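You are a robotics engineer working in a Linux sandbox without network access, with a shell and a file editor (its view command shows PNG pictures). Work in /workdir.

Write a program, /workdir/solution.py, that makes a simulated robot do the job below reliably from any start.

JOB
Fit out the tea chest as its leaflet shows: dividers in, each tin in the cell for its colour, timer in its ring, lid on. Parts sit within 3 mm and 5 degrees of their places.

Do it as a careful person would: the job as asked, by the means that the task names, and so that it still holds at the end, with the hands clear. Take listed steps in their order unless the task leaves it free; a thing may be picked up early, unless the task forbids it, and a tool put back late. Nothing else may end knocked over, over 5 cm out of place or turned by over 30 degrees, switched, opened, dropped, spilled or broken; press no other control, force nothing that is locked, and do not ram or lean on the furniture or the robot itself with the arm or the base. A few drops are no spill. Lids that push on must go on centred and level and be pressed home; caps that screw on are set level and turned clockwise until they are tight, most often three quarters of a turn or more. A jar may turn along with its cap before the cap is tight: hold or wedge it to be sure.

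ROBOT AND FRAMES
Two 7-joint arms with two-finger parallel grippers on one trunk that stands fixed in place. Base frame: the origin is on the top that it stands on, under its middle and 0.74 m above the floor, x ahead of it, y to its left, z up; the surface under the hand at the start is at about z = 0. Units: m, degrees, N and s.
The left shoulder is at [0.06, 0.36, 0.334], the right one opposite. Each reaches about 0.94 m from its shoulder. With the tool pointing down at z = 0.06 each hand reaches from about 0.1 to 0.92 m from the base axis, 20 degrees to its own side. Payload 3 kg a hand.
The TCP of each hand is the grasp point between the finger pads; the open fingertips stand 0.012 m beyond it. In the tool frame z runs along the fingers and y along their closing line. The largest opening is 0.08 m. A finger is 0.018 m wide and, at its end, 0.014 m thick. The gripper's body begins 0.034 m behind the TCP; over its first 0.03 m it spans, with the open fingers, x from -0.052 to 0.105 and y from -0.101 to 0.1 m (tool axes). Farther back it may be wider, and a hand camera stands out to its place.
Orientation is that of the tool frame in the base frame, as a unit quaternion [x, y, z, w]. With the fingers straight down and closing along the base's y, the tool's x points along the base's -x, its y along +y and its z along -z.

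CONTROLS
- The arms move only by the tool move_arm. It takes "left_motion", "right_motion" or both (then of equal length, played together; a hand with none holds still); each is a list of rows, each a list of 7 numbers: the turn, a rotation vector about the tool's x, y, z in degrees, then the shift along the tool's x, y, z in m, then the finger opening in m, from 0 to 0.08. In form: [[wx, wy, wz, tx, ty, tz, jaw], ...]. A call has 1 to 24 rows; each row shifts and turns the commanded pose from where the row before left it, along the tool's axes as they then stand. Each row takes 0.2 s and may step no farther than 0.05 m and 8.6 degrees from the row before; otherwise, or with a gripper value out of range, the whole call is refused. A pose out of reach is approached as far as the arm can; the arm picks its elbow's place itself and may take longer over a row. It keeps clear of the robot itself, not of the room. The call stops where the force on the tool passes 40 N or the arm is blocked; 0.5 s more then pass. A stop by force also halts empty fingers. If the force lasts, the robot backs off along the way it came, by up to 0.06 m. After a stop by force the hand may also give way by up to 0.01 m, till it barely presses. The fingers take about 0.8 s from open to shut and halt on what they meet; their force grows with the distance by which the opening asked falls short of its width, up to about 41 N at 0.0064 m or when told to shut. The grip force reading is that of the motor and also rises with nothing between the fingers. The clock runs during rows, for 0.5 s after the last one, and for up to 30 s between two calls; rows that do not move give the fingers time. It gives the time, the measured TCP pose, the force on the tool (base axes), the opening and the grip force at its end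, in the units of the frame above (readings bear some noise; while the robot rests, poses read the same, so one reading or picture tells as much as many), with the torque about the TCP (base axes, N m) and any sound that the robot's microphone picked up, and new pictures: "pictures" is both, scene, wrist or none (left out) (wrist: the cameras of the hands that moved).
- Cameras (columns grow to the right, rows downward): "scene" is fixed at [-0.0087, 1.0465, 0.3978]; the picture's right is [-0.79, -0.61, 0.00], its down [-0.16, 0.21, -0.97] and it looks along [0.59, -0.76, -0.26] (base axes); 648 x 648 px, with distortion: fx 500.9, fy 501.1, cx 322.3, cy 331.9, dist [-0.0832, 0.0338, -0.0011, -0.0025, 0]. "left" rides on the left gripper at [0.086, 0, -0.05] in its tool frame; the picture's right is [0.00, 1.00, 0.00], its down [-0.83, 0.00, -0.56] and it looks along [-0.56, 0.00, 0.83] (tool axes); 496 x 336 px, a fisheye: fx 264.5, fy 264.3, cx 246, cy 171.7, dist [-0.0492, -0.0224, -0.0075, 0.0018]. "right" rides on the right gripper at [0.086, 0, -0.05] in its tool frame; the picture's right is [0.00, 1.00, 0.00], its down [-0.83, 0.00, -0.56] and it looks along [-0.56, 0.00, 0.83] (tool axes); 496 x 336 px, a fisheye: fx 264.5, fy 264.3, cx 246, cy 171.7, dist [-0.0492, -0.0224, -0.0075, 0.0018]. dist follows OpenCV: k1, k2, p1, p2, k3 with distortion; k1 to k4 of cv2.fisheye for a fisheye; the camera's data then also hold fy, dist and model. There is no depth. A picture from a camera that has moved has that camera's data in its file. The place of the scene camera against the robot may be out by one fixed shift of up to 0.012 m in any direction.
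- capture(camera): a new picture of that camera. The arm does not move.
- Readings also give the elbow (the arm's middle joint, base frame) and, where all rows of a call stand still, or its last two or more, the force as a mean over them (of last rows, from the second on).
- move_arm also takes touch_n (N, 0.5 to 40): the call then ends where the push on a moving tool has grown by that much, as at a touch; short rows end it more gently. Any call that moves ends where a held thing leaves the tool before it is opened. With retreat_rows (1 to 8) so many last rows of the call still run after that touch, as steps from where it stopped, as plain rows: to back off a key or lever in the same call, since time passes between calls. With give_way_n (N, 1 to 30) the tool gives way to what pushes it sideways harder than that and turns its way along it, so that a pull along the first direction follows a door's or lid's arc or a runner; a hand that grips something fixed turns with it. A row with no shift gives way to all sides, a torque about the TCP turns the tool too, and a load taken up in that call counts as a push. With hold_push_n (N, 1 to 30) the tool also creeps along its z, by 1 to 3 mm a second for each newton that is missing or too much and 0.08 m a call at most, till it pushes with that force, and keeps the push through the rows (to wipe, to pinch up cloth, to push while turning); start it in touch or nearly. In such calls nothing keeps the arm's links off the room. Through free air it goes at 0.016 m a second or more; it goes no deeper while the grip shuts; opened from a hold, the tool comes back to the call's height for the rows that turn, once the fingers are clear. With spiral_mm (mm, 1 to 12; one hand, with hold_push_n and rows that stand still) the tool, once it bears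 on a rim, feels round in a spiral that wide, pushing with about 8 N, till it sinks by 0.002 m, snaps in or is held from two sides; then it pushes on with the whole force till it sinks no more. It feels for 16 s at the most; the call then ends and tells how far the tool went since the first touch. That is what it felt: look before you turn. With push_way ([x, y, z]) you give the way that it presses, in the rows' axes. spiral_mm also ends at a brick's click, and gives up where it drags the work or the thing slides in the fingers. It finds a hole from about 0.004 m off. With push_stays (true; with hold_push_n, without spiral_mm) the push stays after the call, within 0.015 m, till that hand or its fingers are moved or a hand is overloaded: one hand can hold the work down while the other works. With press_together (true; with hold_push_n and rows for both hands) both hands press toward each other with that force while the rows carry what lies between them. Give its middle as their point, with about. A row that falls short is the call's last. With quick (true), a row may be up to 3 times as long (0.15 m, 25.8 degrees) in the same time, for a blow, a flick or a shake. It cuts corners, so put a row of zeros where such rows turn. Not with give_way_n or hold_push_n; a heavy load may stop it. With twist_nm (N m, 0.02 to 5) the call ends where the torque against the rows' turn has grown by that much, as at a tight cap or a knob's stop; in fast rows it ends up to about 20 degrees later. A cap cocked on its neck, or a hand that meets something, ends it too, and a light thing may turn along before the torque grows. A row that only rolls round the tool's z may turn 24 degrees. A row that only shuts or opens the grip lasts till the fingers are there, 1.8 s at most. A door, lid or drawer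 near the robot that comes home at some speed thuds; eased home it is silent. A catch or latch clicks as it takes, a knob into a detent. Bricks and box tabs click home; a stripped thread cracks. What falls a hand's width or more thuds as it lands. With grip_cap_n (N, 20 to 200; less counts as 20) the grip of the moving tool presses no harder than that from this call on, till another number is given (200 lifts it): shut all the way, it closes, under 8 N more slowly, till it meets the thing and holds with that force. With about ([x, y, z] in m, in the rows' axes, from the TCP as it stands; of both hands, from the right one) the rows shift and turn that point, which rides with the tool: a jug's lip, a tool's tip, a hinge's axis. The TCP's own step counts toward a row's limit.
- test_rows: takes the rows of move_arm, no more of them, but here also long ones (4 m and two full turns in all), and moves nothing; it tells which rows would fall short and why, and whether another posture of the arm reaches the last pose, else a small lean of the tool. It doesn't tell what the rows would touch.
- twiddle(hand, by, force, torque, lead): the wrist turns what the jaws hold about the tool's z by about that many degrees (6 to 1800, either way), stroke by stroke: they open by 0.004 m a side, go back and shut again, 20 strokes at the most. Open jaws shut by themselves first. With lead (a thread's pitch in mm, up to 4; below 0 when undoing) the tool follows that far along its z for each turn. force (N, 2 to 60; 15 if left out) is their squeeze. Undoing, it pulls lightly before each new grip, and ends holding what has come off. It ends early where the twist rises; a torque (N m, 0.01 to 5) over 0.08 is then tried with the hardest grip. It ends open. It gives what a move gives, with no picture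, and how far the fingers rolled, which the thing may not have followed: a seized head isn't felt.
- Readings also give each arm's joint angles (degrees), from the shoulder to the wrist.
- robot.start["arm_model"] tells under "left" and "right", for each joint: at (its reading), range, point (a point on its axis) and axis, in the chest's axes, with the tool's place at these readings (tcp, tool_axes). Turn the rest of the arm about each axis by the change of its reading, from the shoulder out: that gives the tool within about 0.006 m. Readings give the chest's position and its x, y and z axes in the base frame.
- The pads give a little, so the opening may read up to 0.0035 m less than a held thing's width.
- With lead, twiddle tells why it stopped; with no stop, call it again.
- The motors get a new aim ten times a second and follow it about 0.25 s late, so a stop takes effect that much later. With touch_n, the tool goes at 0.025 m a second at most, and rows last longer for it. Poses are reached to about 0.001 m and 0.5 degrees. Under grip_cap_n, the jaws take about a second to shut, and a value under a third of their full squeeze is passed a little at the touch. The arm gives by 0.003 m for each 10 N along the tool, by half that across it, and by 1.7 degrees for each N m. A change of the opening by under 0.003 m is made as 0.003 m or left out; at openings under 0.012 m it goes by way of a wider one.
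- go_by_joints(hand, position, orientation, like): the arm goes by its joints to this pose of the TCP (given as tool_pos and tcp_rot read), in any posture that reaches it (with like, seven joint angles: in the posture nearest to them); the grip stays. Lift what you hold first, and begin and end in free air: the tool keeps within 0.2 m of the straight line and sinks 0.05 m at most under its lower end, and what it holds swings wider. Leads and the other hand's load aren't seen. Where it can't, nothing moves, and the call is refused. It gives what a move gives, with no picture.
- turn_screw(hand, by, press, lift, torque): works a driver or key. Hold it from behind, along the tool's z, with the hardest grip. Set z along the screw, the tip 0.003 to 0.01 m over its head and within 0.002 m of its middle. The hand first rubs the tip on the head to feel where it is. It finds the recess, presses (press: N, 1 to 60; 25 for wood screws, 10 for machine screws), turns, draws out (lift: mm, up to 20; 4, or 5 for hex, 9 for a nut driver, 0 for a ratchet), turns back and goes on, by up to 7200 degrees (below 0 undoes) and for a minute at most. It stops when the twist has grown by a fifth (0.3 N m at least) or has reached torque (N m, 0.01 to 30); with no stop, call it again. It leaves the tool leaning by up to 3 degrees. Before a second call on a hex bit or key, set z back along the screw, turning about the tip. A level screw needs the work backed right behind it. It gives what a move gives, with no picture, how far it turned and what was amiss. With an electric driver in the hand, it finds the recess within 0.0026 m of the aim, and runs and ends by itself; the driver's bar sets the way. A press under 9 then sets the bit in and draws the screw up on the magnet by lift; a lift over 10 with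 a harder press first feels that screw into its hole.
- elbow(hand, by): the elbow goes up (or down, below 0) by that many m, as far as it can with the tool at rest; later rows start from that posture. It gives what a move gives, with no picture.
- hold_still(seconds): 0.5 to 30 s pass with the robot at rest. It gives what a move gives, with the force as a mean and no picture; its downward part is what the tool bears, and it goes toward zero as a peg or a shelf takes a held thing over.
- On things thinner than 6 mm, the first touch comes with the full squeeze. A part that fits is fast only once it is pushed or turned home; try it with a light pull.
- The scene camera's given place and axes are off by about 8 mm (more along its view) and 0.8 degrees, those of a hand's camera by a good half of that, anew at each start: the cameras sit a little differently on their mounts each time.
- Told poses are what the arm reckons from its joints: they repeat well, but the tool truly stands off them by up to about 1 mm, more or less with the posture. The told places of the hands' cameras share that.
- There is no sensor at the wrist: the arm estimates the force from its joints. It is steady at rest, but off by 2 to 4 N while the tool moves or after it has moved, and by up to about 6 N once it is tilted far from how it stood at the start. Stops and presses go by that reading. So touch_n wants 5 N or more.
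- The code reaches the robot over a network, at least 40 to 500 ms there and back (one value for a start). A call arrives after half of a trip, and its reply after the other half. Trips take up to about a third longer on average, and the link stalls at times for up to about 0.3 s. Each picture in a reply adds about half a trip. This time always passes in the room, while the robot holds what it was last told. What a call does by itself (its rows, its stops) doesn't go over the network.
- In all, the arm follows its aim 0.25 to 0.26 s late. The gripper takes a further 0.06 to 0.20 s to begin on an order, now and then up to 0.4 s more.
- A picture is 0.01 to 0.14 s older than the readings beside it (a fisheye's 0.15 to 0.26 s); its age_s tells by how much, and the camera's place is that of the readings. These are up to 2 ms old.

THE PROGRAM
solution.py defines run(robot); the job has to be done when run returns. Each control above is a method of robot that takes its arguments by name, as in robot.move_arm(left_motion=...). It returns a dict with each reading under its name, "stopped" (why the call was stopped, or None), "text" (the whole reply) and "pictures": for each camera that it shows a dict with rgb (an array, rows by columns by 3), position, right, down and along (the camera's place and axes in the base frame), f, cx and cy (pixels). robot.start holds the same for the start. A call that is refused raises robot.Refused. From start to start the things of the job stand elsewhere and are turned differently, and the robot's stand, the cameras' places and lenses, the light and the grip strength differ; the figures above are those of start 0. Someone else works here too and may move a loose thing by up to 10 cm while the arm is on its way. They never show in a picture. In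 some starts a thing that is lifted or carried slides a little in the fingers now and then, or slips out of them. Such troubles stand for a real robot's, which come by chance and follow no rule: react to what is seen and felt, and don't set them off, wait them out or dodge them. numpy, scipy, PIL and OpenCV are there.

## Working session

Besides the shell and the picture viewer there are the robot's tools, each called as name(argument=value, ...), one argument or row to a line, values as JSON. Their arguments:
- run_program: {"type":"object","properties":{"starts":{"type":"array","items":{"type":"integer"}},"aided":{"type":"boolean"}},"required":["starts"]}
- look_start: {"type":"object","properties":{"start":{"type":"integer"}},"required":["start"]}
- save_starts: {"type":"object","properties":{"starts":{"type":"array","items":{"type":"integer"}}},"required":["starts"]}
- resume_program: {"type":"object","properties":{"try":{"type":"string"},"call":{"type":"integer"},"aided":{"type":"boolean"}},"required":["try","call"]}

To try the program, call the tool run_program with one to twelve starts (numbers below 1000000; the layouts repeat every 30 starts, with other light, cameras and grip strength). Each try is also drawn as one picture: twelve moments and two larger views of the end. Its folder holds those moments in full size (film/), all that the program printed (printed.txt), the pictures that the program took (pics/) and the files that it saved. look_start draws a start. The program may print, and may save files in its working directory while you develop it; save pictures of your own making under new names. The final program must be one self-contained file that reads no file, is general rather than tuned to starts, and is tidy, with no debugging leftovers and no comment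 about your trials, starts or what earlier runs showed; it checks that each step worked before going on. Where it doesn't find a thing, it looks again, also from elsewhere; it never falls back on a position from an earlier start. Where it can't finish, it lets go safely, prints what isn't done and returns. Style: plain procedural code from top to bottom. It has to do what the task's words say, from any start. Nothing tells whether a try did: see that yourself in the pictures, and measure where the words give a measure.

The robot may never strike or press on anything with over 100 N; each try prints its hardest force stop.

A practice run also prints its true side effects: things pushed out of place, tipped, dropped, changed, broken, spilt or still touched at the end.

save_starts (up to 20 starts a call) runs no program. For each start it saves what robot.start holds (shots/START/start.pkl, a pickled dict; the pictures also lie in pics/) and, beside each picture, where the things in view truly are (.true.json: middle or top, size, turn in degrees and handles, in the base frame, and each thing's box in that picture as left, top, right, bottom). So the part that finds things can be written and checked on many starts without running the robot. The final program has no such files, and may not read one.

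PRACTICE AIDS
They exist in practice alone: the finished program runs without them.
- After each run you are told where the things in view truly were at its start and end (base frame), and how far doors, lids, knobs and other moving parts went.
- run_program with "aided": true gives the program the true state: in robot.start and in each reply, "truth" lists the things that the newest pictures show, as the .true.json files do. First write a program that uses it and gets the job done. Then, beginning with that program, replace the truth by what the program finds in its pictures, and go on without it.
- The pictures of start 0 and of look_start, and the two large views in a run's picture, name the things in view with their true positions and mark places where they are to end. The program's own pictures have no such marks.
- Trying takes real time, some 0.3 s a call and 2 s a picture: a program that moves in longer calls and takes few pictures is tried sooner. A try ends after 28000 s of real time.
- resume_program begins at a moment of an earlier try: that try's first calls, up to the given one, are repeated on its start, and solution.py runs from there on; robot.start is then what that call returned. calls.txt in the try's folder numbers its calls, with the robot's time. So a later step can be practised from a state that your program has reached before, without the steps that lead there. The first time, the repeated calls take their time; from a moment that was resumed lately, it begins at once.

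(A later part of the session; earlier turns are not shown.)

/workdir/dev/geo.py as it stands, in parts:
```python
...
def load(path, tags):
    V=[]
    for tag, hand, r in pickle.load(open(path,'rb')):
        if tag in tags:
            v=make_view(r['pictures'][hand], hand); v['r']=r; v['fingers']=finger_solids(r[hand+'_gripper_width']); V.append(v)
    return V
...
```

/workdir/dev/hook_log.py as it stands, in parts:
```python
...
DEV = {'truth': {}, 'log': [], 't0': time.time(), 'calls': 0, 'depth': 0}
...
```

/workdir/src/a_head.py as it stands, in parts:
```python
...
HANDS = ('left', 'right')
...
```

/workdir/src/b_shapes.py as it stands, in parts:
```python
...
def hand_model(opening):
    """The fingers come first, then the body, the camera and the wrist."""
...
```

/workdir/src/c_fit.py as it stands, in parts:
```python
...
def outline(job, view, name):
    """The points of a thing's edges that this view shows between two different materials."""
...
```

```bash
cd /workdir && cat dev/hook_log.py dev/hook_truth.py dev/tr.sh dev/sheet.py; ls runs/011_start0 runs/011_start0/film | head -40
```

```text
import pickle, time, copy, sys
DEV = {'truth': {}, 'log': [], 't0': time.time(), 'calls': 0, 'depth': 0}
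def fmt(T):
    e = Rotation.from_matrix(T[:3,:3]).as_euler('ZYX', degrees=True)
    return '(%.1f %.1f %.1f | %.1f %.1f %.1f)' % (*(T[:3,3]*1000), *e)
def say(*a): print('%3d %s' % (DEV['calls'], ' '*DEV['depth']) + ' '.join(str(x) for x in a))
class Proxy:
    def __init__(s, r): s.r = r; s.start = r.start; s.Refused = r.Refused
    def __getattr__(s, k):
        f = getattr(s.r, k)
        def g(**kw):
            r = f(**kw); DEV['calls'] += 1
            if r.get('truth'): DEV['truth'] = r['truth']
            if k != 'test_rows':
                extra = {q: r[q] for q in r if not any(w in q for w in ('tool_pos','tcp_rot','force','torque','gripper_','joint','elbow','chest ','time','text','pictures','truth','stopped','taken','head'))}
                if r.get('stopped') or extra:
                    h = 'left' if 'left_motion' in kw else 'right'
                    say('!!', k, r.get('stopped'), extra, r.get(h+'_contact_force'), r.get(h+'_tool_pos'), r.get(h+'_gripper_width'))
            return r
        return g
def slim(v):
    return {k: (x.astype(np.uint8) if k == 'rgb' else x) for k, x in v.items() if k not in ('hands', 'angles') and not k.startswith('_')}
_photograph = photograph
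def photograph(job, hand):
    v = _photograph(job, hand); v['id'] = DEV['calls']; v['truth'] = DEV['truth']
    v['widths'] = {h: job['reading'][h+'_gripper_width'] for h in HANDS}
    DEV['log'].append(('view', slim(v), copy.deepcopy(job['things']), dict(job['mount'])))
    return v
_fit = fit
def fit(job, views, freedom, reaches=(5,3,2), calibrate=False):
    before = {n: job['things'][n]['pose'] for n in freedom}
    out = _fit(job, views, freedom, reaches, calibrate)
    if not DEV.get('quiet'):
        DEV['log'].append(('fit', [(v['id'], v['sway']) for v in views], copy.deepcopy(job['things']), dict(job['mount']), list(freedom)))
        say('fit', [v['id'] for v in views], '; '.join('%s %d %.2f d%s%s' % (n, *out[n], fmt(inv(before[n]) @ job['things'][n]['pose']), ' AT'+fmt(job['things'][n]['pose']) if job['things'][n]['on'] == 'chest' else '') for n in freedom), 'mount'+fmt(job['mount'][views[0]['hand']]) if calibrate else '')
    return out
def wrap(name, show=lambda *a: '', enter=False):
    f = globals()[name]
    def g(job, *a, **k):
        if enter: say('>', name, *[x for x in a if isinstance(x, str)], 't=%.0f real %.0f' % (job['reading']['time'], time.time()-DEV['t0']))
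        DEV['depth'] += 1
        try: out = f(job, *a, **k)
        finally: DEV['depth'] -= 1
        t = show(job, out, *a)
        if t: say(name, t)
        return out
    globals()[name] = g
def show_plan(job, out, hand, name):
    if out is None: return 'NONE'
    return 's%.0f %s open %.3f' % (abs((inv(where(job, name)) @ out[0])[0,3])*1000, hand_angles(job, hand, out[0]).round(0), out[1])
def show_approach(job, out, hand, target, heights):
    n = [n for n, t in job['things'].items() if t['on'] == hand]
    return '%s h%.0f part in chest %s F %s' % (out, heights[-1]*1000, fmt(inv(where(job, 'chest')) @ where(job, n[0])) if n else '', job['reading'][hand+'_contact_force'])
wrap('plan_grasp', show_plan); wrap('approach', show_approach)
wrap('travel', lambda job, out, hand, end, *a: '' if out else 'FAILED %s %s' % (hand, fmt(end)))
wrap('move', lambda job, out, hand, path, *a: '' if out else 'short %s by %s joints %s' % (hand, fmt(inv(path[-1]) @ tool_pose(job, hand)), job['reading'][hand+'_joint angles']))
wrap('set_jaw', lambda job, out, hand, o: '%.4f -> %.4f %s N' % (o, out, job['reading'][hand+'_gripper_force']))
for _n in ('pick_up', 'set_in'): wrap(_n, lambda job, out, *a: '' if out else 'FAILED', True)
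_run = run
def run(robot):
    try: _run(Proxy(robot))
    finally:
        say('end real %.0f' % (time.time()-DEV['t0'])); pickle.dump(DEV['log'], open('log.pkl', 'wb'))
_raise_elbow = raise_elbow
def raise_elbow(job, hand):
    a = job['reading'][hand+'_joint angles']; e = job['reading'][hand+'_elbow']; p = tool_pose(job, hand); _raise_elbow(job, hand)
    if a != job['reading'][hand+'_joint angles']: say('elbow', hand, a, e[2], '->', job['reading'][hand+'_joint angles'], job['reading'][hand+'_elbow'][2], 'tool moved %.1f mm' % (apart(p, tool_pose(job, hand))[0]*1000))
def true_pose(name, truths, near=None):
    key = {'chest': 'tea chest', 'lid': 'tea chest lid', 'leaflet': 'tea chest leaflet', 'timer': 'sand timer'}.get(name, 'short divider' if 'short' in name else name.replace(' tin', ' tea tin'))
    ts = sorted({tuple(t['centre']): t for tr in truths for t in tr if t['name'] == key}.values(), key=lambda t: t['centre'][0])
    if not ts: return None
    t = ts[-1] if 'second' in name else ts[0]
    T = frame((*t['centre'][:2], t['foot_top_z'][0]), t['yaw'] - (90 if 'short' in name else 0))
    return T @ frame((-0.0235, 0, 0)) if name == 'chest' else T
def search(job, views, name):
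    T = true_pose(name, [v['truth'] for v in views])
    if T is None: say('no truth for', name); return False
    note(job, name, T)
    if name not in ('leaflet', 'chest'): fit(job, views, {name: TILTED if name in TINS else STANDING}, (5, 3, 2))
    return True
#!/bin/bash
# tr.sh run_dir from_pattern to_pattern
f=/workdir/runs/$1/trace.txt; [ -f $f ] || f=/workdir/runs/$1/printed.txt
sed -n "/$2/,/$3/p" $f | grep -v "elbow" | sed 's/; the commanded pose now lies.*got//; s/the force on the tool changed by as much as was asked/TOUCH/; s/ joints .*//' | cut -c1-${W:-170}
import sys,cv2,numpy as np,glob
def sheet(files,out,cols=3,scale=1.3,flip=True):
    ims=[]
    for f in files:
        im=cv2.imread(f) if isinstance(f,str) else f
        if flip: im=im[::-1,::-1]
        im=cv2.resize(im,None,fx=scale,fy=scale,interpolation=cv2.INTER_CUBIC)
        if isinstance(f,str): cv2.putText(im,f.split('/')[-1][:-4],(5,15),0,0.5,(0,255,255),1)
        ims.append(im)
    while len(ims)%cols: ims.append(ims[0]*0)
    cv2.imwrite(out,np.vstack([np.hstack(ims[i:i+cols]) for i in range(0,len(ims),cols)]))
if __name__=='__main__':
    sheet(sys.argv[4:],sys.argv[1],int(sys.argv[2]),float(sys.argv[3]))
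runs/011_start0:
calls.txt
film
film.png
log.pkl
pics
printed.txt
solution.py

runs/011_start0/film:
00_0s.png
01_27s.png
02_63s.png
03_88s.png
04_110s.png
05_141s.png
06_208s.png
07_263s.png
08_336s.png
09_419s.png
10_575s.png
11_668s.png
```

```bash
cd /workdir && python - <<'P'
s=open('dev/hook_log.py').read()
s=s.replace("def say(*a): print('%3d %s' % (DEV['calls'], ' '*DEV['depth']) + ' '.join(str(x) for x in a))",
"def say(*a):\n    with open('trace.txt', 'a') as f: f.write('%3d %s' % (DEV['calls'], ' '*DEV['depth']) + ' '.join(str(x) for x in a) + '\\n')")
open('dev/hook_log.py','w').write(s)
P
cat > dev/chest_track.py <<'P'
import pickle,sys,numpy as np
for run in sys.argv[1:]:
    log=pickle.load(open('/workdir/runs/%s/log.pkl'%run,'rb'))
    last={}
    print(run)
    for e in log:
        if e[0]=='view':
            for t in e[1]['truth']:
                n=t['name']
                if 'divider' in n and 'short' in n: continue
                c=np.array([*t['centre'],t['yaw']])
                if n in last and (np.abs(c-last[n])[:3].max()>0.003) and ('chest' == n.split()[-1] or 'tray' in n or 'leaflet' in n):
                    print('  call',e[1]['id'],n,last[n],'->',c)
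                    last[n]=c
                last.setdefault(n,c)
P
python dev/chest_track.py 011_start0 011_start18 011_start1 011_start3 011_start21 011_start12 011_start28 011_start25 011_start5 011_start9 011_start15 011_start4 010_start10
```

```text
011_start0
  call 17 parts tray [ 3.63e-01  3.70e-01  7.00e-03 -8.00e+01] -> [ 3.38e-01 -2.78e-01  1.00e-02 -7.70e+01]
  call 17 parts tray [ 3.38e-01 -2.78e-01  1.00e-02 -7.70e+01] -> [ 3.63e-01  3.70e-01  7.00e-03 -8.00e+01]
  call 20 parts tray [ 3.63e-01  3.70e-01  7.00e-03 -8.00e+01] -> [ 3.38e-01 -2.78e-01  1.00e-02 -7.70e+01]
  call 20 parts tray [ 3.38e-01 -2.78e-01  1.00e-02 -7.70e+01] -> [ 3.63e-01  3.70e-01  7.00e-03 -8.00e+01]
  call 40 parts tray [ 3.63e-01  3.70e-01  7.00e-03 -8.00e+01] -> [ 3.38e-01 -2.78e-01  1.00e-02 -7.70e+01]
  call 40 parts tray [ 3.38e-01 -2.78e-01  1.00e-02 -7.70e+01] -> [ 3.63e-01  3.70e-01  7.00e-03 -8.00e+01]
  call 43 parts tray [ 3.63e-01  3.70e-01  7.00e-03 -8.00e+01] -> [ 3.38e-01 -2.78e-01  1.00e-02 -7.70e+01]
  call 46 parts tray [ 3.38e-01 -2.78e-01  1.00e-02 -7.70e+01] -> [ 3.63e-01  3.70e-01  7.00e-03 -8.00e+01]
  call 46 parts tray [ 3.63e-01  3.70e-01  7.00e-03 -8.00e+01] -> [ 3.38e-01 -2.78e-01  1.00e-02 -7.70e+01]
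  call 49 parts tray [ 3.38e-01 -2.78e-01  1.00e-02 -7.70e+01] -> [ 3.63e-01  3.70e-01  7.00e-03 -8.00e+01]
  call 53 parts tray [ 3.63e-01  3.70e-01  7.00e-03 -8.00e+01] -> [ 3.38e-01 -2.78e-01  1.00e-02 -7.70e+01]
  call 53 parts tray [ 3.38e-01 -2.78e-01  1.00e-02 -7.70e+01] -> [ 3.63e-01  3.70e-01  7.00e-03 -8.00e+01]
  call 56 parts tray [ 3.63e-01  3.70e-01  7.00e-03 -8.00e+01] -> [ 3.38e-01 -2.78e-01  1.00e-02 -7.70e+01]
  call 56 parts tray [ 3.38e-01 -2.78e-01  1.00e-02 -7.70e+01] -> [ 3.63e-01  3.70e-01  7.00e-03 -8.00e+01]
  call 59 parts tray [ 3.63e-01  3.70e-01  7.00e-03 -8.00e+01] -> [ 3.38e-01 -2.78e-01  1.00e-02 -7.70e+01]
  call 59 parts tray [ 3.38e-01 -2.78e-01  1.00e-02 -7.70e+01] -> [ 3.63e-01  3.70e-01  7.00e-03 -8.00e+01]
  call 112 parts tray [ 3.63e-01  3.70e-01  7.00e-03 -8.00e+01] -> [ 3.38e-01 -2.78e-01  1.00e-02 -7.70e+01]
  call 112 parts tray [ 3.38e-01 -2.78e-01  1.00e-02 -7.70e+01] -> [ 3.63e-01  3.70e-01  7.00e-03 -8.00e+01]
  call 114 parts tray [ 3.63e-01  3.70e-01  7.00e-03 -8.00e+01] -> [ 3.38e-01 -2.78e-01  1.00e-02 -7.70e+01]
  call 114 parts tray [ 3.38e-01 -2.78e-01  1.00e-02 -7.70e+01] -> [ 3.63e-01  3.70e-01  7.00e-03 -8.00e+01]
  call 122 parts tray [ 3.63e-01  3.70e-01  7.00e-03 -8.00e+01] -> [ 3.38e-01 -2.78e-01  1.00e-02 -7.70e+01]
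  call 125 parts tray [ 3.38e-01 -2.78e-01  1.00e-02 -7.70e+01] -> [ 3.63e-01  3.70e-01  7.00e-03 -8.00e+01]
  call 125 parts tray [ 3.63e-01  3.70e-01  7.00e-03 -8.00e+01] -> [ 3.38e-01 -2.78e-01  1.00e-02 -7.70e+01]Traceback (most recent call last):
  File "/workdir/dev/chest_track.py", line 11, in <module>
    c=np.array([*t['centre'],t['yaw']])
                             ~^^^^^^^
KeyError: 'yaw'
```

View /workdir/runs/011_start0/film.png

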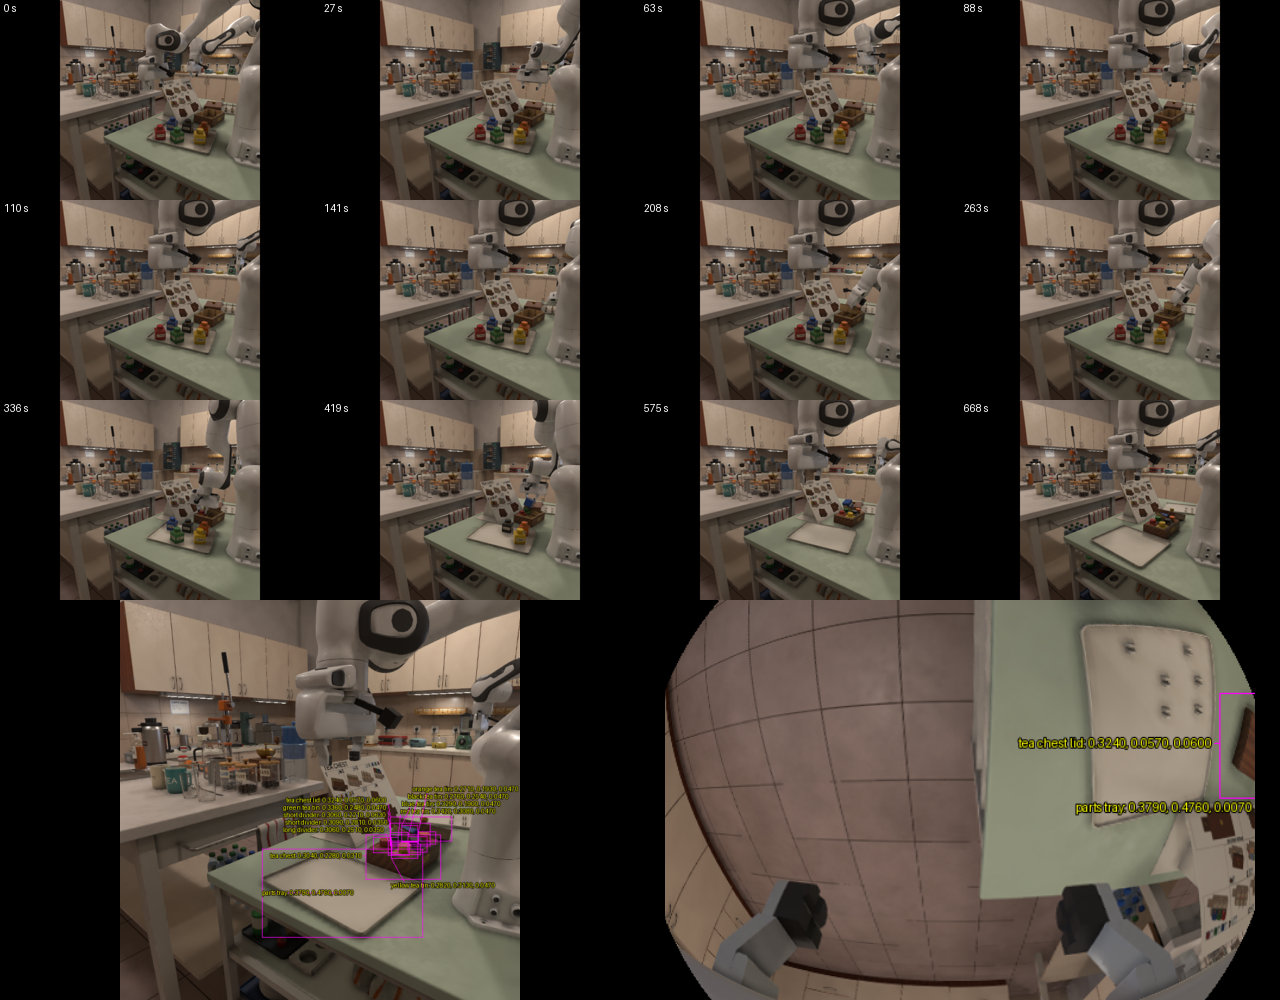

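```bash
cd /workdir && W=200 dev/tr.sh 011_start0 "> pick_up right timer" "end real"; echo; W=200 dev/tr.sh 011_start18 "> pick_up left black" "end real"
```

```text
417 > pick_up right timer t=574 real 861
419  plan_grasp s0 [ 2. 10.  0.] open 0.044
422  fit [422] timer 94 0.74 d(0.5 0.0 -0.0 | -0.4 -0.1 -0.1) 
424  fit [424] timer 123 0.76 d(0.2 0.3 -0.3 | 0.8 -0.2 -0.0) 
426  set_jaw 0.0000 -> 0.0245 40.9 N
427 > set_in right timer t=589 real 878
431  fit [431] timer 113 0.70 d(0.6 0.5 0.2 | 0.0 -0.3 -0.8); chest 254 0.57 d(-0.1 -0.3 0.8 | 0.1 -0.1 -0.1) 
432  approach True h22 part in chest (123.8 -2.4 32.5 | -164.8 -0.0 0.2) F [-1.3, -0.4, -0.9]
433  approach True h16 part in chest (123.5 -1.8 26.9 | -165.0 -0.2 0.2) F [1.0, -0.5, -0.2]
434    !! move_arm stopped in row 4 (right hand): TOUCH {} [0.7, -2.7, -0.4] [0.3154, -0.054, 0.0863] 0.0245
434   move short right by (0.9 1.8 -10.7 | 0.4 -0.3 0.1)
434  approach False h1 part in chest (123.2 -1.7 21.5 | -165.4 -0.3 -0.1) F [0.7, -2.7, -0.4]
435  set_jaw 0.0340 -> 0.0346 0.0 N
440  fit [440] timer 32 0.62 d(-0.2 1.4 -0.1 | -0.0 0.1 1.2) AT(124.6 -1.3 9.9 | -165.0 0.1 1.2); chest 252 0.66 d(1.2 0.4 -0.1 | 0.2 0.3 0.2) 
440 > pick_up right lid t=611 real 918
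442  plan_grasp s0 [14. 10.  0.] open 0.046
445  fit [445] lid 262 0.68 d(-1.7 2.6 1.3 | -0.0 -0.0 -0.0) 
447  fit [447] lid 296 0.89 d(1.6 -0.2 -2.5 | 0.0 -0.2 0.1) 
449  set_jaw 0.0000 -> 0.0274 40.6 N
450 > set_in right lid t=627 real 936
459  fit [454, 457] lid 315 0.77 d(4.9 1.6 -0.5 | 0.0 -5.0 2.2); chest 183 0.18 d(3.1 -0.3 -0.2 | 2.2 -0.0 0.0) 
461  approach True h16 part in chest (3.7 1.1 71.7 | -0.3 -0.5 0.2) F [0.3, -13.3, -0.5]
462    !! move_arm stopped in row 4 (right hand): TOUCH {} [-0.1, -3.4, -2.0] [0.3306, 0.0623, 0.1232] 0.0277
462   move short right by (-0.4 -3.3 -6.1 | 0.6 -0.2 0.2)
462  approach False h10 part in chest (4.3 1.7 69.6 | -0.6 -0.4 0.1) F [-0.1, -3.4, -2.0]
463    !! move_arm stopped in row 3 (right hand): TOUCH {} [0.6, -5.3, -1.2] [0.3307, 0.0619, 0.1208] 0.0277
463   move short right by (0.9 -3.2 -12.9 | 0.9 -0.2 0.3)
463  approach False h1 part in chest (4.8 1.8 67.2 | -0.8 -0.5 0.1) F [0.6, -5.3, -1.2]
464   !! move_arm stopped in row 7 (right hand): TOUCH {} [-0.7, 0.5, -3.0] [0.3309, 0.0601, 0.1146] 0.0274
464  move short right by (0.9 -1.4 -5.8 | -0.5 0.1 -0.4)
465  set_jaw 0.0360 -> 0.0356 0.0 N
470  fit [470] lid 175 0.49 d(5.0 -3.0 -1.4 | -0.0 1.5 -1.5) AT(5.0 -3.0 52.6 | -0.0 1.5 -1.5); chest 42 0.05 d(0.1 1.0 0.0 | -1.7 0.0 -0.0) 
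472 end real 1028

316 > pick_up left black tin t=384 real 625
318  plan_grasp s0 [12. 10.  0.] open 0.052
321  fit [321] black tin 147 0.93 d(-0.3 -0.1 -0.3 | 0.0 -0.0 0.1) 
323  fit [323] black tin 183 0.96 d(-0.1 0.2 -0.1 | 0.1 -0.1 0.2) 
325  set_jaw 0.0000 -> 0.0332 31.9 N
326 > set_in left black tin t=396 real 640
330  fit [330] black tin 175 0.17 d(-0.5 -2.2 1.3 | 0.5 -0.9 1.3); chest 298 0.76 d(0.3 -0.8 -0.4 | 0.6 -0.1 -0.0) 
331  approach True h60 part in chest (0.2 -28.8 70.5 | -89.9 0.3 -0.1) F [-0.1, -2.1, 0.5]
332  approach True h54 part in chest (0.2 -29.1 64.9 | -90.0 0.3 -0.4) F [-0.6, -2.3, 2.4]
333    !! move_arm stopped in row 6 (left hand): TOUCH {} [-0.3, -1.7, -0.7] [0.3191, -0.0402, 0.1255] 0.0329
333   move short left by (6.2 2.5 -42.7 | -0.1 0.2 -0.3)
333  approach False h1 part in chest (2.1 -27.7 53.8 | -89.9 0.4 -0.2) F [-0.3, -1.7, -0.7]
334  set_jaw 0.0420 -> 0.0418 0.1 N
339  fit [339] black tin 32 0.00 d(-0.0 -0.0 0.0 | 0.0 -0.0 0.0) AT(-0.0 -30.1 10.0 | -90.0 -0.0 0.0); chest 258 0.71 d(-0.2 -0.6 0.1 | 0.1 -0.0 0.1) 
339 > pick_up left orange tin t=415 real 680
341  plan_grasp s0 [-78.  10.   1.] open 0.052
344  fit [344] orange tin 149 0.96 d(-0.1 -0.2 0.6 | -0.5 0.1 -0.0) 
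346  fit [346] orange tin 183 0.91 d(-0.2 0.1 -0.0 | 0.2 -0.1 -0.1) 
348  set_jaw 0.0000 -> 0.0332 31.1 N
349 > set_in left orange tin t=428 real 695
353  fit [353] orange tin 161 0.13 d(1.2 1.6 -2.6 | -2.9 0.5 0.9); chest 197 0.62 d(-0.0 0.2 0.0 | -0.2 -0.0 0.0) 
354  approach True h60 part in chest (61.3 -31.0 71.5 | -0.3 0.1 -0.1) F [-0.3, -1.5, 0.8]
355  approach True h54 part in chest (60.4 -31.1 65.4 | -0.4 0.1 -0.0) F [-0.7, -2.6, 0.0]
356    !! move_arm stopped in row 9 (left hand): TOUCH {} [0.5, -1.1, 0.3] [0.3138, -0.0915, 0.1225] 0.0327
356   move short left by (5.0 -0.6 -35.0 | 0.0 0.2 0.3)
356  approach False h1 part in chest (60.9 -30.6 46.0 | -0.0 0.1 -0.3) F [0.5, -1.1, 0.3]
357  set_jaw 0.0420 -> 0.0418 0.1 N
362  fit [362] orange tin 17 0.06 d(0.1 0.1 0.2 | -0.2 0.1 -0.0) AT(60.3 -30.0 10.2 | -0.2 0.1 -0.0); chest 245 0.68 d(0.1 -0.1 -0.1 | 0.2 0.0 0.1) 
364 > pick_up right timer t=451 real 730
386  plan_grasp s0 [-109.   10.   -0.] open 0.044
389  fit [389] timer 92 0.76 d(0.1 -0.1 0.2 | 0.0 -0.1 0.0) 
391  fit [391] timer 127 0.79 d(-0.1 0.2 0.4 | 0.8 -0.1 0.1) 
393  set_jaw 0.0000 -> 0.0246 32.2 N
394 > set_in right timer t=466 real 754
399  fit [399] timer 112 0.75 d(0.1 0.2 0.4 | 0.2 0.2 2.1); chest 254 0.80 d(-1.0 -0.3 0.2 | -0.0 0.2 0.0) 
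400  approach True h22 part in chest (123.5 -0.9 32.0 | 165.0 -0.4 0.4) F [1.2, -0.3, -1.1]
401  approach True h16 part in chest (123.8 -0.4 25.6 | 164.7 -0.3 0.1) F [0.0, 0.0, -0.6]
402  approach True h1 part in chest (123.8 -1.2 11.3 | 164.7 -0.3 0.1) F [-0.2, 0.2, -0.5]
403  set_jaw 0.0340 -> 0.0338 0.1 N
408  fit [408] timer 33 0.67 d(0.2 1.1 0.3 | 0.0 0.1 0.4) AT(123.6 -1.0 10.3 | 165.0 0.1 0.4); chest 260 0.77 d(0.4 0.2 -0.1 | 0.0 0.2 0.2) 
408 > pick_up right lid t=488 real 793
410  plan_grasp s0 [12. 10. -0.] open 0.046
413  fit [413] lid 266 0.66 d(-0.3 1.7 -0.6 | -0.1 -0.1 -0.2) 
415  fit [415] lid 303 0.69 d(-0.2 0.4 0.7 | 0.1 0.1 0.0) 
417  set_jaw 0.0000 -> 0.0275 31.8 N
418 > set_in right lid t=500 real 810
428  fit [422, 425] lid 309 0.11 d(-1.3 -4.3 0.7 | 1.3 1.4 -1.6); chest 224 0.20 d(4.5 -4.5 0.1 | -0.3 -0.0 0.0) 
429  move short right by (-2.0 -1.7 -8.4 | -0.2 0.4 -1.6)
430    !! move_arm stopped in row 2 (right hand): the force on the tool passed its limit at 47 N (the readings are from after the stop); the commanded pose is now the measured one {'stops so far': '1,
430   move short right by (-1.7 -1.8 -14.7 | -0.1 0.3 -1.9)
430  approach False h16 part in chest (-0.4 3.6 84.4 | -0.2 1.9 -0.2) F [0.3, -4.1, 1.5]
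431    !! move_arm stopped in row 2 (right hand): TOUCH {'stops so far': '1, the hardest at 47 N'} [0.2, -3.1, 0.0] [0.3498, -0.0417, 0.1405] 0.0278
431   move short right by (-0.9 -1.8 -21.0 | -0.1 0.4 -1.6)
431  approach False h10 part in chest (-0.3 3.6 84.7 | -0.1 1.6 -0.3) F [0.2, -3.1, 0.0]
432    !! move_arm stopped in row 2 (right hand): TOUCH {'stops so far': '1, the hardest at 47 N'} [0.8, -0.7, -1.5] [0.3495, -0.0422, 0.14] 0.0278
432   move short right by (0.6 -2.5 -29.6 | -0.1 0.1 -1.8)
432  approach False h1 part in chest (0.1 3.6 84.2 | -0.1 1.8 -0.1) F [0.8, -0.7, -1.5]
433   !! move_arm stopped in row 4 (right hand): TOUCH {'stops so far': '1, the hardest at 47 N'} [0.4, -0.5, -1.5] [0.3496, -0.0425, 0.1397] 0.0278
433  move short right by (1.6 -0.2 -11.6 | -0.1 0.2 0.5)
434   !! move_arm None {'stops so far': '1, the hardest at 47 N'} [0.0, -1.1, -0.7] [0.3489, -0.0423, 0.1395] 0.0362
434  set_jaw 0.0360 -> 0.0362 0.3 N
435   !! move_arm None {'stops so far': '1, the hardest at 47 N'} [-1.1, -0.3, -2.8] [0.3494, -0.0416, 0.1696] 0.0359
438    !! move_arm None {'stops so far': '1, the hardest at 47 N'} [-0.5, 0.6, -2.6] [0.2995, -0.095, 0.2415] 0.0799
439  fit [439] lid 124 0.44 d(0.0 5.1 3.6 | 0.8 -1.1 0.9) AT(0.0 5.1 57.6 | 0.8 -1.1 0.9); chest 78 0.06 d(8.9 -1.8 0.0 | 3.4 0.0 0.0) 
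441   !! move_arm None {'stops so far': '1, the hardest at 47 N'} [-0.5, 2.1, -1.4] [0.299, -0.5992, 0.3412] 0.0799
441 end real 890
```

```bash
cd /workdir && cat > dev/chest_track.py <<'P'
import pickle,sys,numpy as np
for run in sys.argv[1:]:
    log=pickle.load(open('/workdir/runs/%s/log.pkl'%run,'rb'))
    last={}
    print(run)
    for e in log:
        if e[0]=='view':
            for t in e[1]['truth']:
                n=t['name']
                if 'short' in n or 'tray' in n: continue
                c=np.array([*t['centre'],t.get('yaw',0)])
                key={'tea chest':'chest','tea chest lid':'lid','sand timer':'timer','tea chest leaflet':'leaflet'}.get(n,n.replace(' tea tin',' tin'))
                on=e[2].get(key,{}).get('on')
                if n in last and (np.abs(c-last[n])[:3].max()>0.003) and on is None:
                    print('  call',e[1]['id'],n,last[n].round(3).tolist(),'->',c.round(3).tolist())
                    last[n]=c
                last.setdefault(n,c)
P
python dev/chest_track.py 011_start0 011_start18 011_start1 011_start3 011_start21 011_start12 011_start28 011_start25 011_start5 011_start9 011_start15 011_start4 010_start10 | cut -c1-140 | head -70
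```

```text
011_start0
  call 454 tea chest [0.326, 0.045, 0.031, -96.0] -> [0.304, 0.22, 0.031, -96.0]
  call 470 tea chest [0.304, 0.22, 0.031, -96.0] -> [0.304, 0.228, 0.031, -95.0]
011_start18
  call 422 tea chest [0.348, -0.058, 0.031, -95.0] -> [0.342, -0.007, 0.031, -91.0]
011_start1
  call 225 tea chest [0.341, -0.053, 0.031, -97.0] -> [0.319, -0.067, 0.031, -105.0]
  call 234 tea chest leaflet [0.565, -0.076, 0.133, -86.0] -> [0.568, -0.077, 0.133, -86.0]
011_start3
011_start21
011_start12
  call 334 yellow tea tin [0.209, 0.505, 0.045, -136.0] -> [0.209, 0.508, 0.045, -136.0]
011_start28
011_start25
011_start5
011_start9
011_start15
011_start4
010_start10
```

```bash
cd /workdir && cat > dev/off.py <<'P'
"""offline helpers: load solution modules (no hooks) and logs"""
import pickle, glob, sys, copy, time
import numpy as np
src=''.join(open(f).read()+'\n\n' for f in sorted(glob.glob('/workdir/src/[a-z]_*.py')))
exec(compile(src,'SRC','exec'),globals())
open('/tmp/SRC.py','w').write(src)
def fmt(T):
    e = Rotation.from_matrix(T[:3,:3]).as_euler('ZYX', degrees=True)
    return '(%.1f %.1f %.1f | %.1f %.1f %.1f)' % (*(T[:3,3]*1000), *e)
def load(run):
    return pickle.load(open('/workdir/runs/%s/log.pkl'%run,'rb'))
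def fat(v):
    v=dict(v); v['rgb']=v['rgb'].astype(np.float32); v['angles']=np.linspace(0,1.3,600)
    v['hands']={h:hand_model(v['widths'][h]) for h in HANDS}; return v
def views_of(log):
    return {e[1]['id']:e for e in log if e[0]=='view'}
def job_at(log, vid, after=False):
    e=views_of(log)[vid]; things,mount=e[2],e[3]; v=fat(e[1])
    if after:
        for f in log:
            if f[0]=='fit' and vid in [i for i,_ in f[1]]:
                things,mount=f[2],f[3]; v['sway']=dict(f[1])[vid]; break
    return {'things':copy.deepcopy(things),'mount':dict(mount)}, v
def overlay(job,v,names=None,scale=2,gain=1.0):
    im=np.clip(v['rgb'][...,::-1]*gain,0,255).astype(np.uint8); im=cv2.resize(im,None,fx=scale,fy=scale,interpolation=cv2.INTER_CUBIC)
    for k,n in enumerate(names if names is not None else job['things']):
        try: e=outline(job,v,n)
        except Exception as x: print(n,x); continue
        for p in e['pixels']: cv2.circle(im,tuple(np.round((p+0.5)*scale-0.5).astype(int).tolist()),1,[(255,255,0),(255,0,255),(0,255,255),(255,255,255)][k%4],-1 if scale>1.6 else 1)
    im=np.ascontiguousarray(im[::-1,::-1]); cv2.putText(im,str(v.get('id','')),(5,15),0,0.5,(0,255,255),1)
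    return im
def grid(ims,out,cols=2):
    ims=list(ims)
    while len(ims)%cols: ims.append(ims[0]*0)
    cv2.imwrite(out,np.vstack([np.hstack(ims[i:i+cols]) for i in range(0,len(ims),cols)]))
if __name__=='__main__':
    # off.py run:id[,names] ...
    ims=[]; logs={}
    for a in sys.argv[1:]:
        run,rest=a.split(':'); vid,*names=rest.split(',')
        log=logs.setdefault(run,None) or load(run); logs[run]=log
        job,v=job_at(log,int(vid),True)
        ims.append(overlay(job,v,[n.replace('_',' ') for n in names],1.3))
    grid(ims,'/workdir/v/o.png',2)
P
python dev/off.py 011_start18:323,black_tin 011_start18:330,black_tin 011_start18:353,orange_tin 011_start18:339 011_start0:440 011_start0:454
```

```text
(no output)
```

View /workdir/v/o.png

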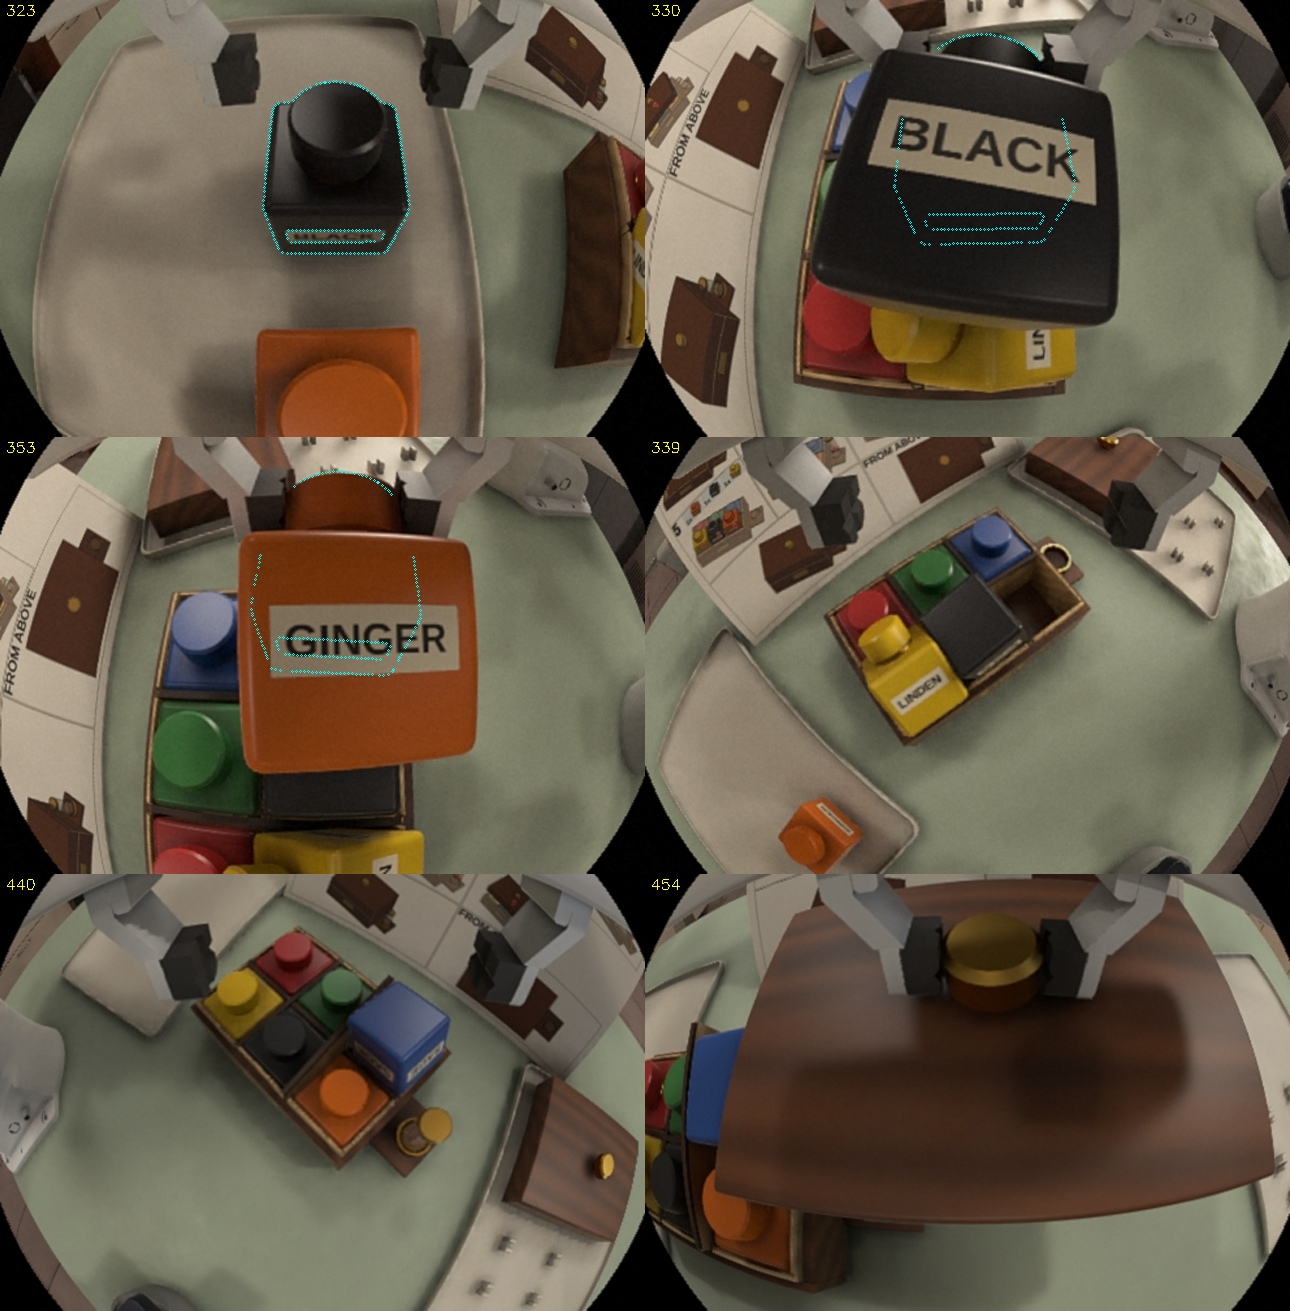

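```bash
cd /workdir && W=200 dev/tr.sh 011_start18 "> pick_up left blue" "> pick_up left black"; W=200 dev/tr.sh 011_start0 "> set_in right second" "> pick_up left yellow"
```

```text
235 > pick_up left blue tin t=314 real 508
237  plan_grasp s0 [-23.  11.  -1.] open 0.052
240  fit [240] blue tin 150 0.92 d(0.4 0.5 -0.1 | 1.0 0.1 0.1) 
242  fit [242] blue tin 185 0.91 d(-0.3 -0.3 0.4 | -0.2 0.1 0.2) 
244  set_jaw 0.0000 -> 0.0335 32.2 N
245 > set_in left blue tin t=327 real 525
249  fit [249] blue tin 170 0.88 d(-0.9 0.5 0.5 | 0.0 0.7 1.2); chest 150 0.97 d(0.2 -0.0 -0.3 | -0.1 -0.0 -0.1) 
250  approach True h60 part in chest (61.6 30.3 69.0 | -90.0 -0.4 0.1) F [-1.2, -0.9, 0.4]
251  approach True h54 part in chest (61.4 30.1 63.6 | -90.0 -0.4 0.1) F [-0.8, -1.0, 0.3]
252    !! move_arm stopped in row 20 (left hand): TOUCH {} [-0.7, -1.6, 1.9] [0.3757, -0.1005, 0.0812] 0.0335
252   move short left by (-0.6 1.3 -0.3 | 0.1 -0.1 0.3)
252  approach False h1 part in chest (61.0 31.1 10.8 | -90.0 -0.3 0.1) F [-0.7, -1.6, 1.9]
253  set_jaw 0.0420 -> 0.0424 0.0 N
258  fit [258] blue tin 7 0.29 d(-1.0 0.4 0.9 | -0.1 -0.9 -0.5) AT(60.6 31.1 10.9 | -90.1 -0.9 -0.5); chest 265 0.89 d(-0.2 -0.0 0.2 | 0.2 0.0 -0.0) 
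258 > pick_up left yellow tin t=347 real 563
294  plan_grasp s0 [12. 25. -0.] open 0.052
297  fit [297] yellow tin 138 0.91 d(-0.2 0.7 0.5 | -0.7 -0.0 -0.1) 
299  fit [299] yellow tin 169 0.88 d(-0.4 -0.2 -0.4 | 0.2 0.0 0.1) 
301  set_jaw 0.0000 -> 0.0332 32.1 N
302 > set_in left yellow tin t=364 real 595
307  fit [307] yellow tin 132 0.84 d(-1.3 0.6 0.8 | 0.1 0.1 0.5); chest 276 0.74 d(-0.2 -4.2 -0.2 | 0.2 0.2 -0.0) 
308  approach True h60 part in chest (-60.8 -31.3 70.7 | -90.1 -0.3 -0.1) F [-0.1, -2.4, 0.9]
309  approach True h54 part in chest (-61.2 -31.1 65.1 | -90.1 -0.3 -0.1) F [-1.4, -2.1, 0.1]
310    !! move_arm stopped in row 3 (left hand): TOUCH {} [-1.0, -1.7, 1.6] [0.3204, 0.0288, 0.1346] 0.0332
310   move short left by (23.1 -0.1 -45.5 | 0.2 0.1 0.2)
310  approach False h1 part in chest (-61.4 -30.7 61.7 | -90.1 -0.3 -0.1) F [-1.0, -1.7, 1.6]
311  set_jaw 0.0420 -> 0.0421 0.5 N
316  fit [316] yellow tin 25 0.44 d(0.7 -0.1 -0.3 | -0.5 0.5 0.1) AT(-60.3 -30.8 9.7 | -90.5 0.5 0.1); chest 253 0.81 d(0.3 3.9 0.3 | -0.2 -0.1 -0.0) 
316 > pick_up left black tin t=384 real 625
178 > set_in right second short divider t=258 real 378
188  fit [182, 185] second short divider 197 0.83 d(0.0 0.1 -0.7 | 0.5 0.0 -0.1); chest 741 0.87 d(-0.0 -0.8 -0.0 | 0.0 0.0 -0.2) 
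190  fit [190] second short divider 135 0.80 d(0.0 0.0 0.0 | -0.0 0.0 0.0); chest 624 0.87 d(0.0 -0.2 -0.1 | 0.0 -0.0 -0.1) 
191  approach True h60 part in chest (29.2 0.0 70.6 | 90.0 0.1 -0.3) F [-1.5, 0.5, -0.8]
192  approach True h54 part in chest (28.9 -0.1 64.8 | 90.0 0.1 -0.3) F [-0.7, -1.1, 0.4]
193    !! move_arm stopped in row 15 (right hand): TOUCH {} [-0.3, 0.4, 2.7] [0.2988, 0.0429, 0.0776] 0.0032
193   move short right by (7.4 -0.7 -16.1 | -0.1 0.0 -0.2)
193  approach False h1 part in chest (29.5 -0.1 28.4 | 90.0 -0.0 -0.2) F [-0.3, 0.4, 2.7]
194  set_jaw 0.0120 -> 0.0122 0.0 N
199  fit [199] second short divider 66 0.08 d(-0.0 -1.0 -0.3 | -3.3 0.9 0.6) AT(31.1 -0.0 9.7 | 86.7 0.9 0.6); chest 330 0.78 d(-0.1 0.9 0.4 | -0.0 0.0 0.2) 
201 > pick_up left red tin t=304 real 450
203  plan_grasp s0 [47. 11.  0.] open 0.052
206  fit [206] red tin 148 0.76 d(-0.7 0.4 -0.1 | 0.3 0.0 -0.1) 
208  fit [208] red tin 185 0.83 d(0.2 -0.2 -0.4 | 0.1 -0.0 -0.3) 
210  set_jaw 0.0000 -> 0.0331 40.7 N
211 > set_in left red tin t=319 real 470
216  fit [216] red tin 152 0.88 d(-0.9 -0.9 0.6 | 0.0 0.1 -1.3); chest 261 0.89 d(0.9 -0.8 -0.3 | -0.2 -0.3 -0.1) 
217  approach True h60 part in chest (-60.3 30.6 70.7 | 89.9 -0.1 -0.5) F [1.0, -1.3, -0.9]
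218  approach True h54 part in chest (-60.2 30.1 64.3 | 90.0 0.2 -0.1) F [1.7, -0.6, -0.7]
219  approach True h1 part in chest (-60.3 29.9 10.9 | 89.9 0.3 -0.1) F [-0.1, -1.6, -0.7]
220  set_jaw 0.0420 -> 0.0421 0.1 N
225  fit [225] red tin 26 0.77 d(0.1 1.0 0.5 | -0.4 0.1 -0.7) AT(-61.2 30.2 10.5 | 89.6 0.1 -0.7); chest 305 0.79 d(-0.6 0.5 0.3 | 0.1 -0.0 0.1) 
225 > pick_up left green tin t=346 real 513
227  plan_grasp s0 [-22.  11.  -0.] open 0.052
230  fit [230] green tin 147 0.85 d(0.8 -0.4 -0.4 | -0.7 -0.1 0.0) 
232  fit [232] green tin 185 0.93 d(-0.1 0.4 -0.2 | 0.1 -0.1 0.1) 
234  set_jaw 0.0000 -> 0.0331 40.1 N
235 > set_in left green tin t=362 real 533
239  fit [239] green tin 159 0.92 d(0.8 -0.3 0.4 | 0.4 -0.5 -0.1); chest 367 0.91 d(0.8 -0.7 -0.0 | -0.0 -0.2 -0.1) 
240  approach True h60 part in chest (-0.0 29.3 70.3 | 0.1 -0.2 0.1) F [1.1, -1.3, -0.4]
241  approach True h54 part in chest (0.0 29.3 64.4 | 0.1 -0.2 0.1) F [0.8, -1.5, -1.2]
242  approach True h1 part in chest (-1.1 29.6 11.6 | 0.1 -0.1 0.1) F [0.1, -2.0, -0.6]
243  set_jaw 0.0420 -> 0.0421 0.1 N
248  fit [248] green tin 15 0.80 d(-0.1 0.4 0.4 | 0.3 0.1 -0.6) AT(-0.1 30.5 10.4 | 0.3 0.1 -0.6); chest 283 0.78 d(-0.7 0.4 0.1 | 0.0 0.1 -0.0) 
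248 > pick_up left blue tin t=385 real 572
250  plan_grasp s0 [13. 10. -0.] open 0.052
253  fit [253] blue tin 148 0.71 d(-0.8 -0.2 -0.3 | 0.1 0.0 0.1) 
255  fit [255] blue tin 179 0.80 d(0.1 0.3 -0.3 | 0.1 -0.0 0.1) 
257  set_jaw 0.0000 -> 0.0331 41.0 N
258 > set_in left blue tin t=401 real 592
262  fit [262] blue tin 165 0.32 d(-0.9 3.2 3.5 | 0.3 -0.8 -2.9); chest 267 0.79 d(2.0 -0.6 -0.4 | 0.0 -0.0 0.0) 
263  approach True h60 part in chest (61.3 29.8 71.6 | 89.9 -0.4 0.3) F [-0.1, -1.1, 2.7]
264  approach True h54 part in chest (61.4 30.0 65.1 | 89.9 -0.4 0.3) F [0.8, -1.4, 2.9]
265    !! move_arm stopped in row 9 (left hand): TOUCH {} [-0.2, -2.5, 1.9] [0.3513, -0.0034, 0.1161] 0.0328
265   move short left by (6.3 -1.4 -35.5 | -0.1 0.4 -0.3)
265  approach False h1 part in chest (61.4 29.4 46.8 | 90.0 -0.3 0.4) F [-0.2, -2.5, 1.9]
266  set_jaw 0.0420 -> 0.0418 0.2 N
271  fit [271] blue tin 18 0.00 d(0.0 -0.0 0.0 | 0.0 0.0 0.0) AT(60.2 30.1 10.0 | 90.0 0.0 0.0); chest 272 0.78 d(-2.2 0.3 0.2 | -0.0 -0.0 -0.0) 
271 > pick_up left yellow tin t=424 real 637
```

```bash
cd /workdir && python dev/off.py 011_start0:262,blue_tin,chest 011_start0:255,blue_tin 011_start18:307,yellow_tin,chest 011_start0:199,chest,long_divider,first_short_divider
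```

```text
(no output)
```

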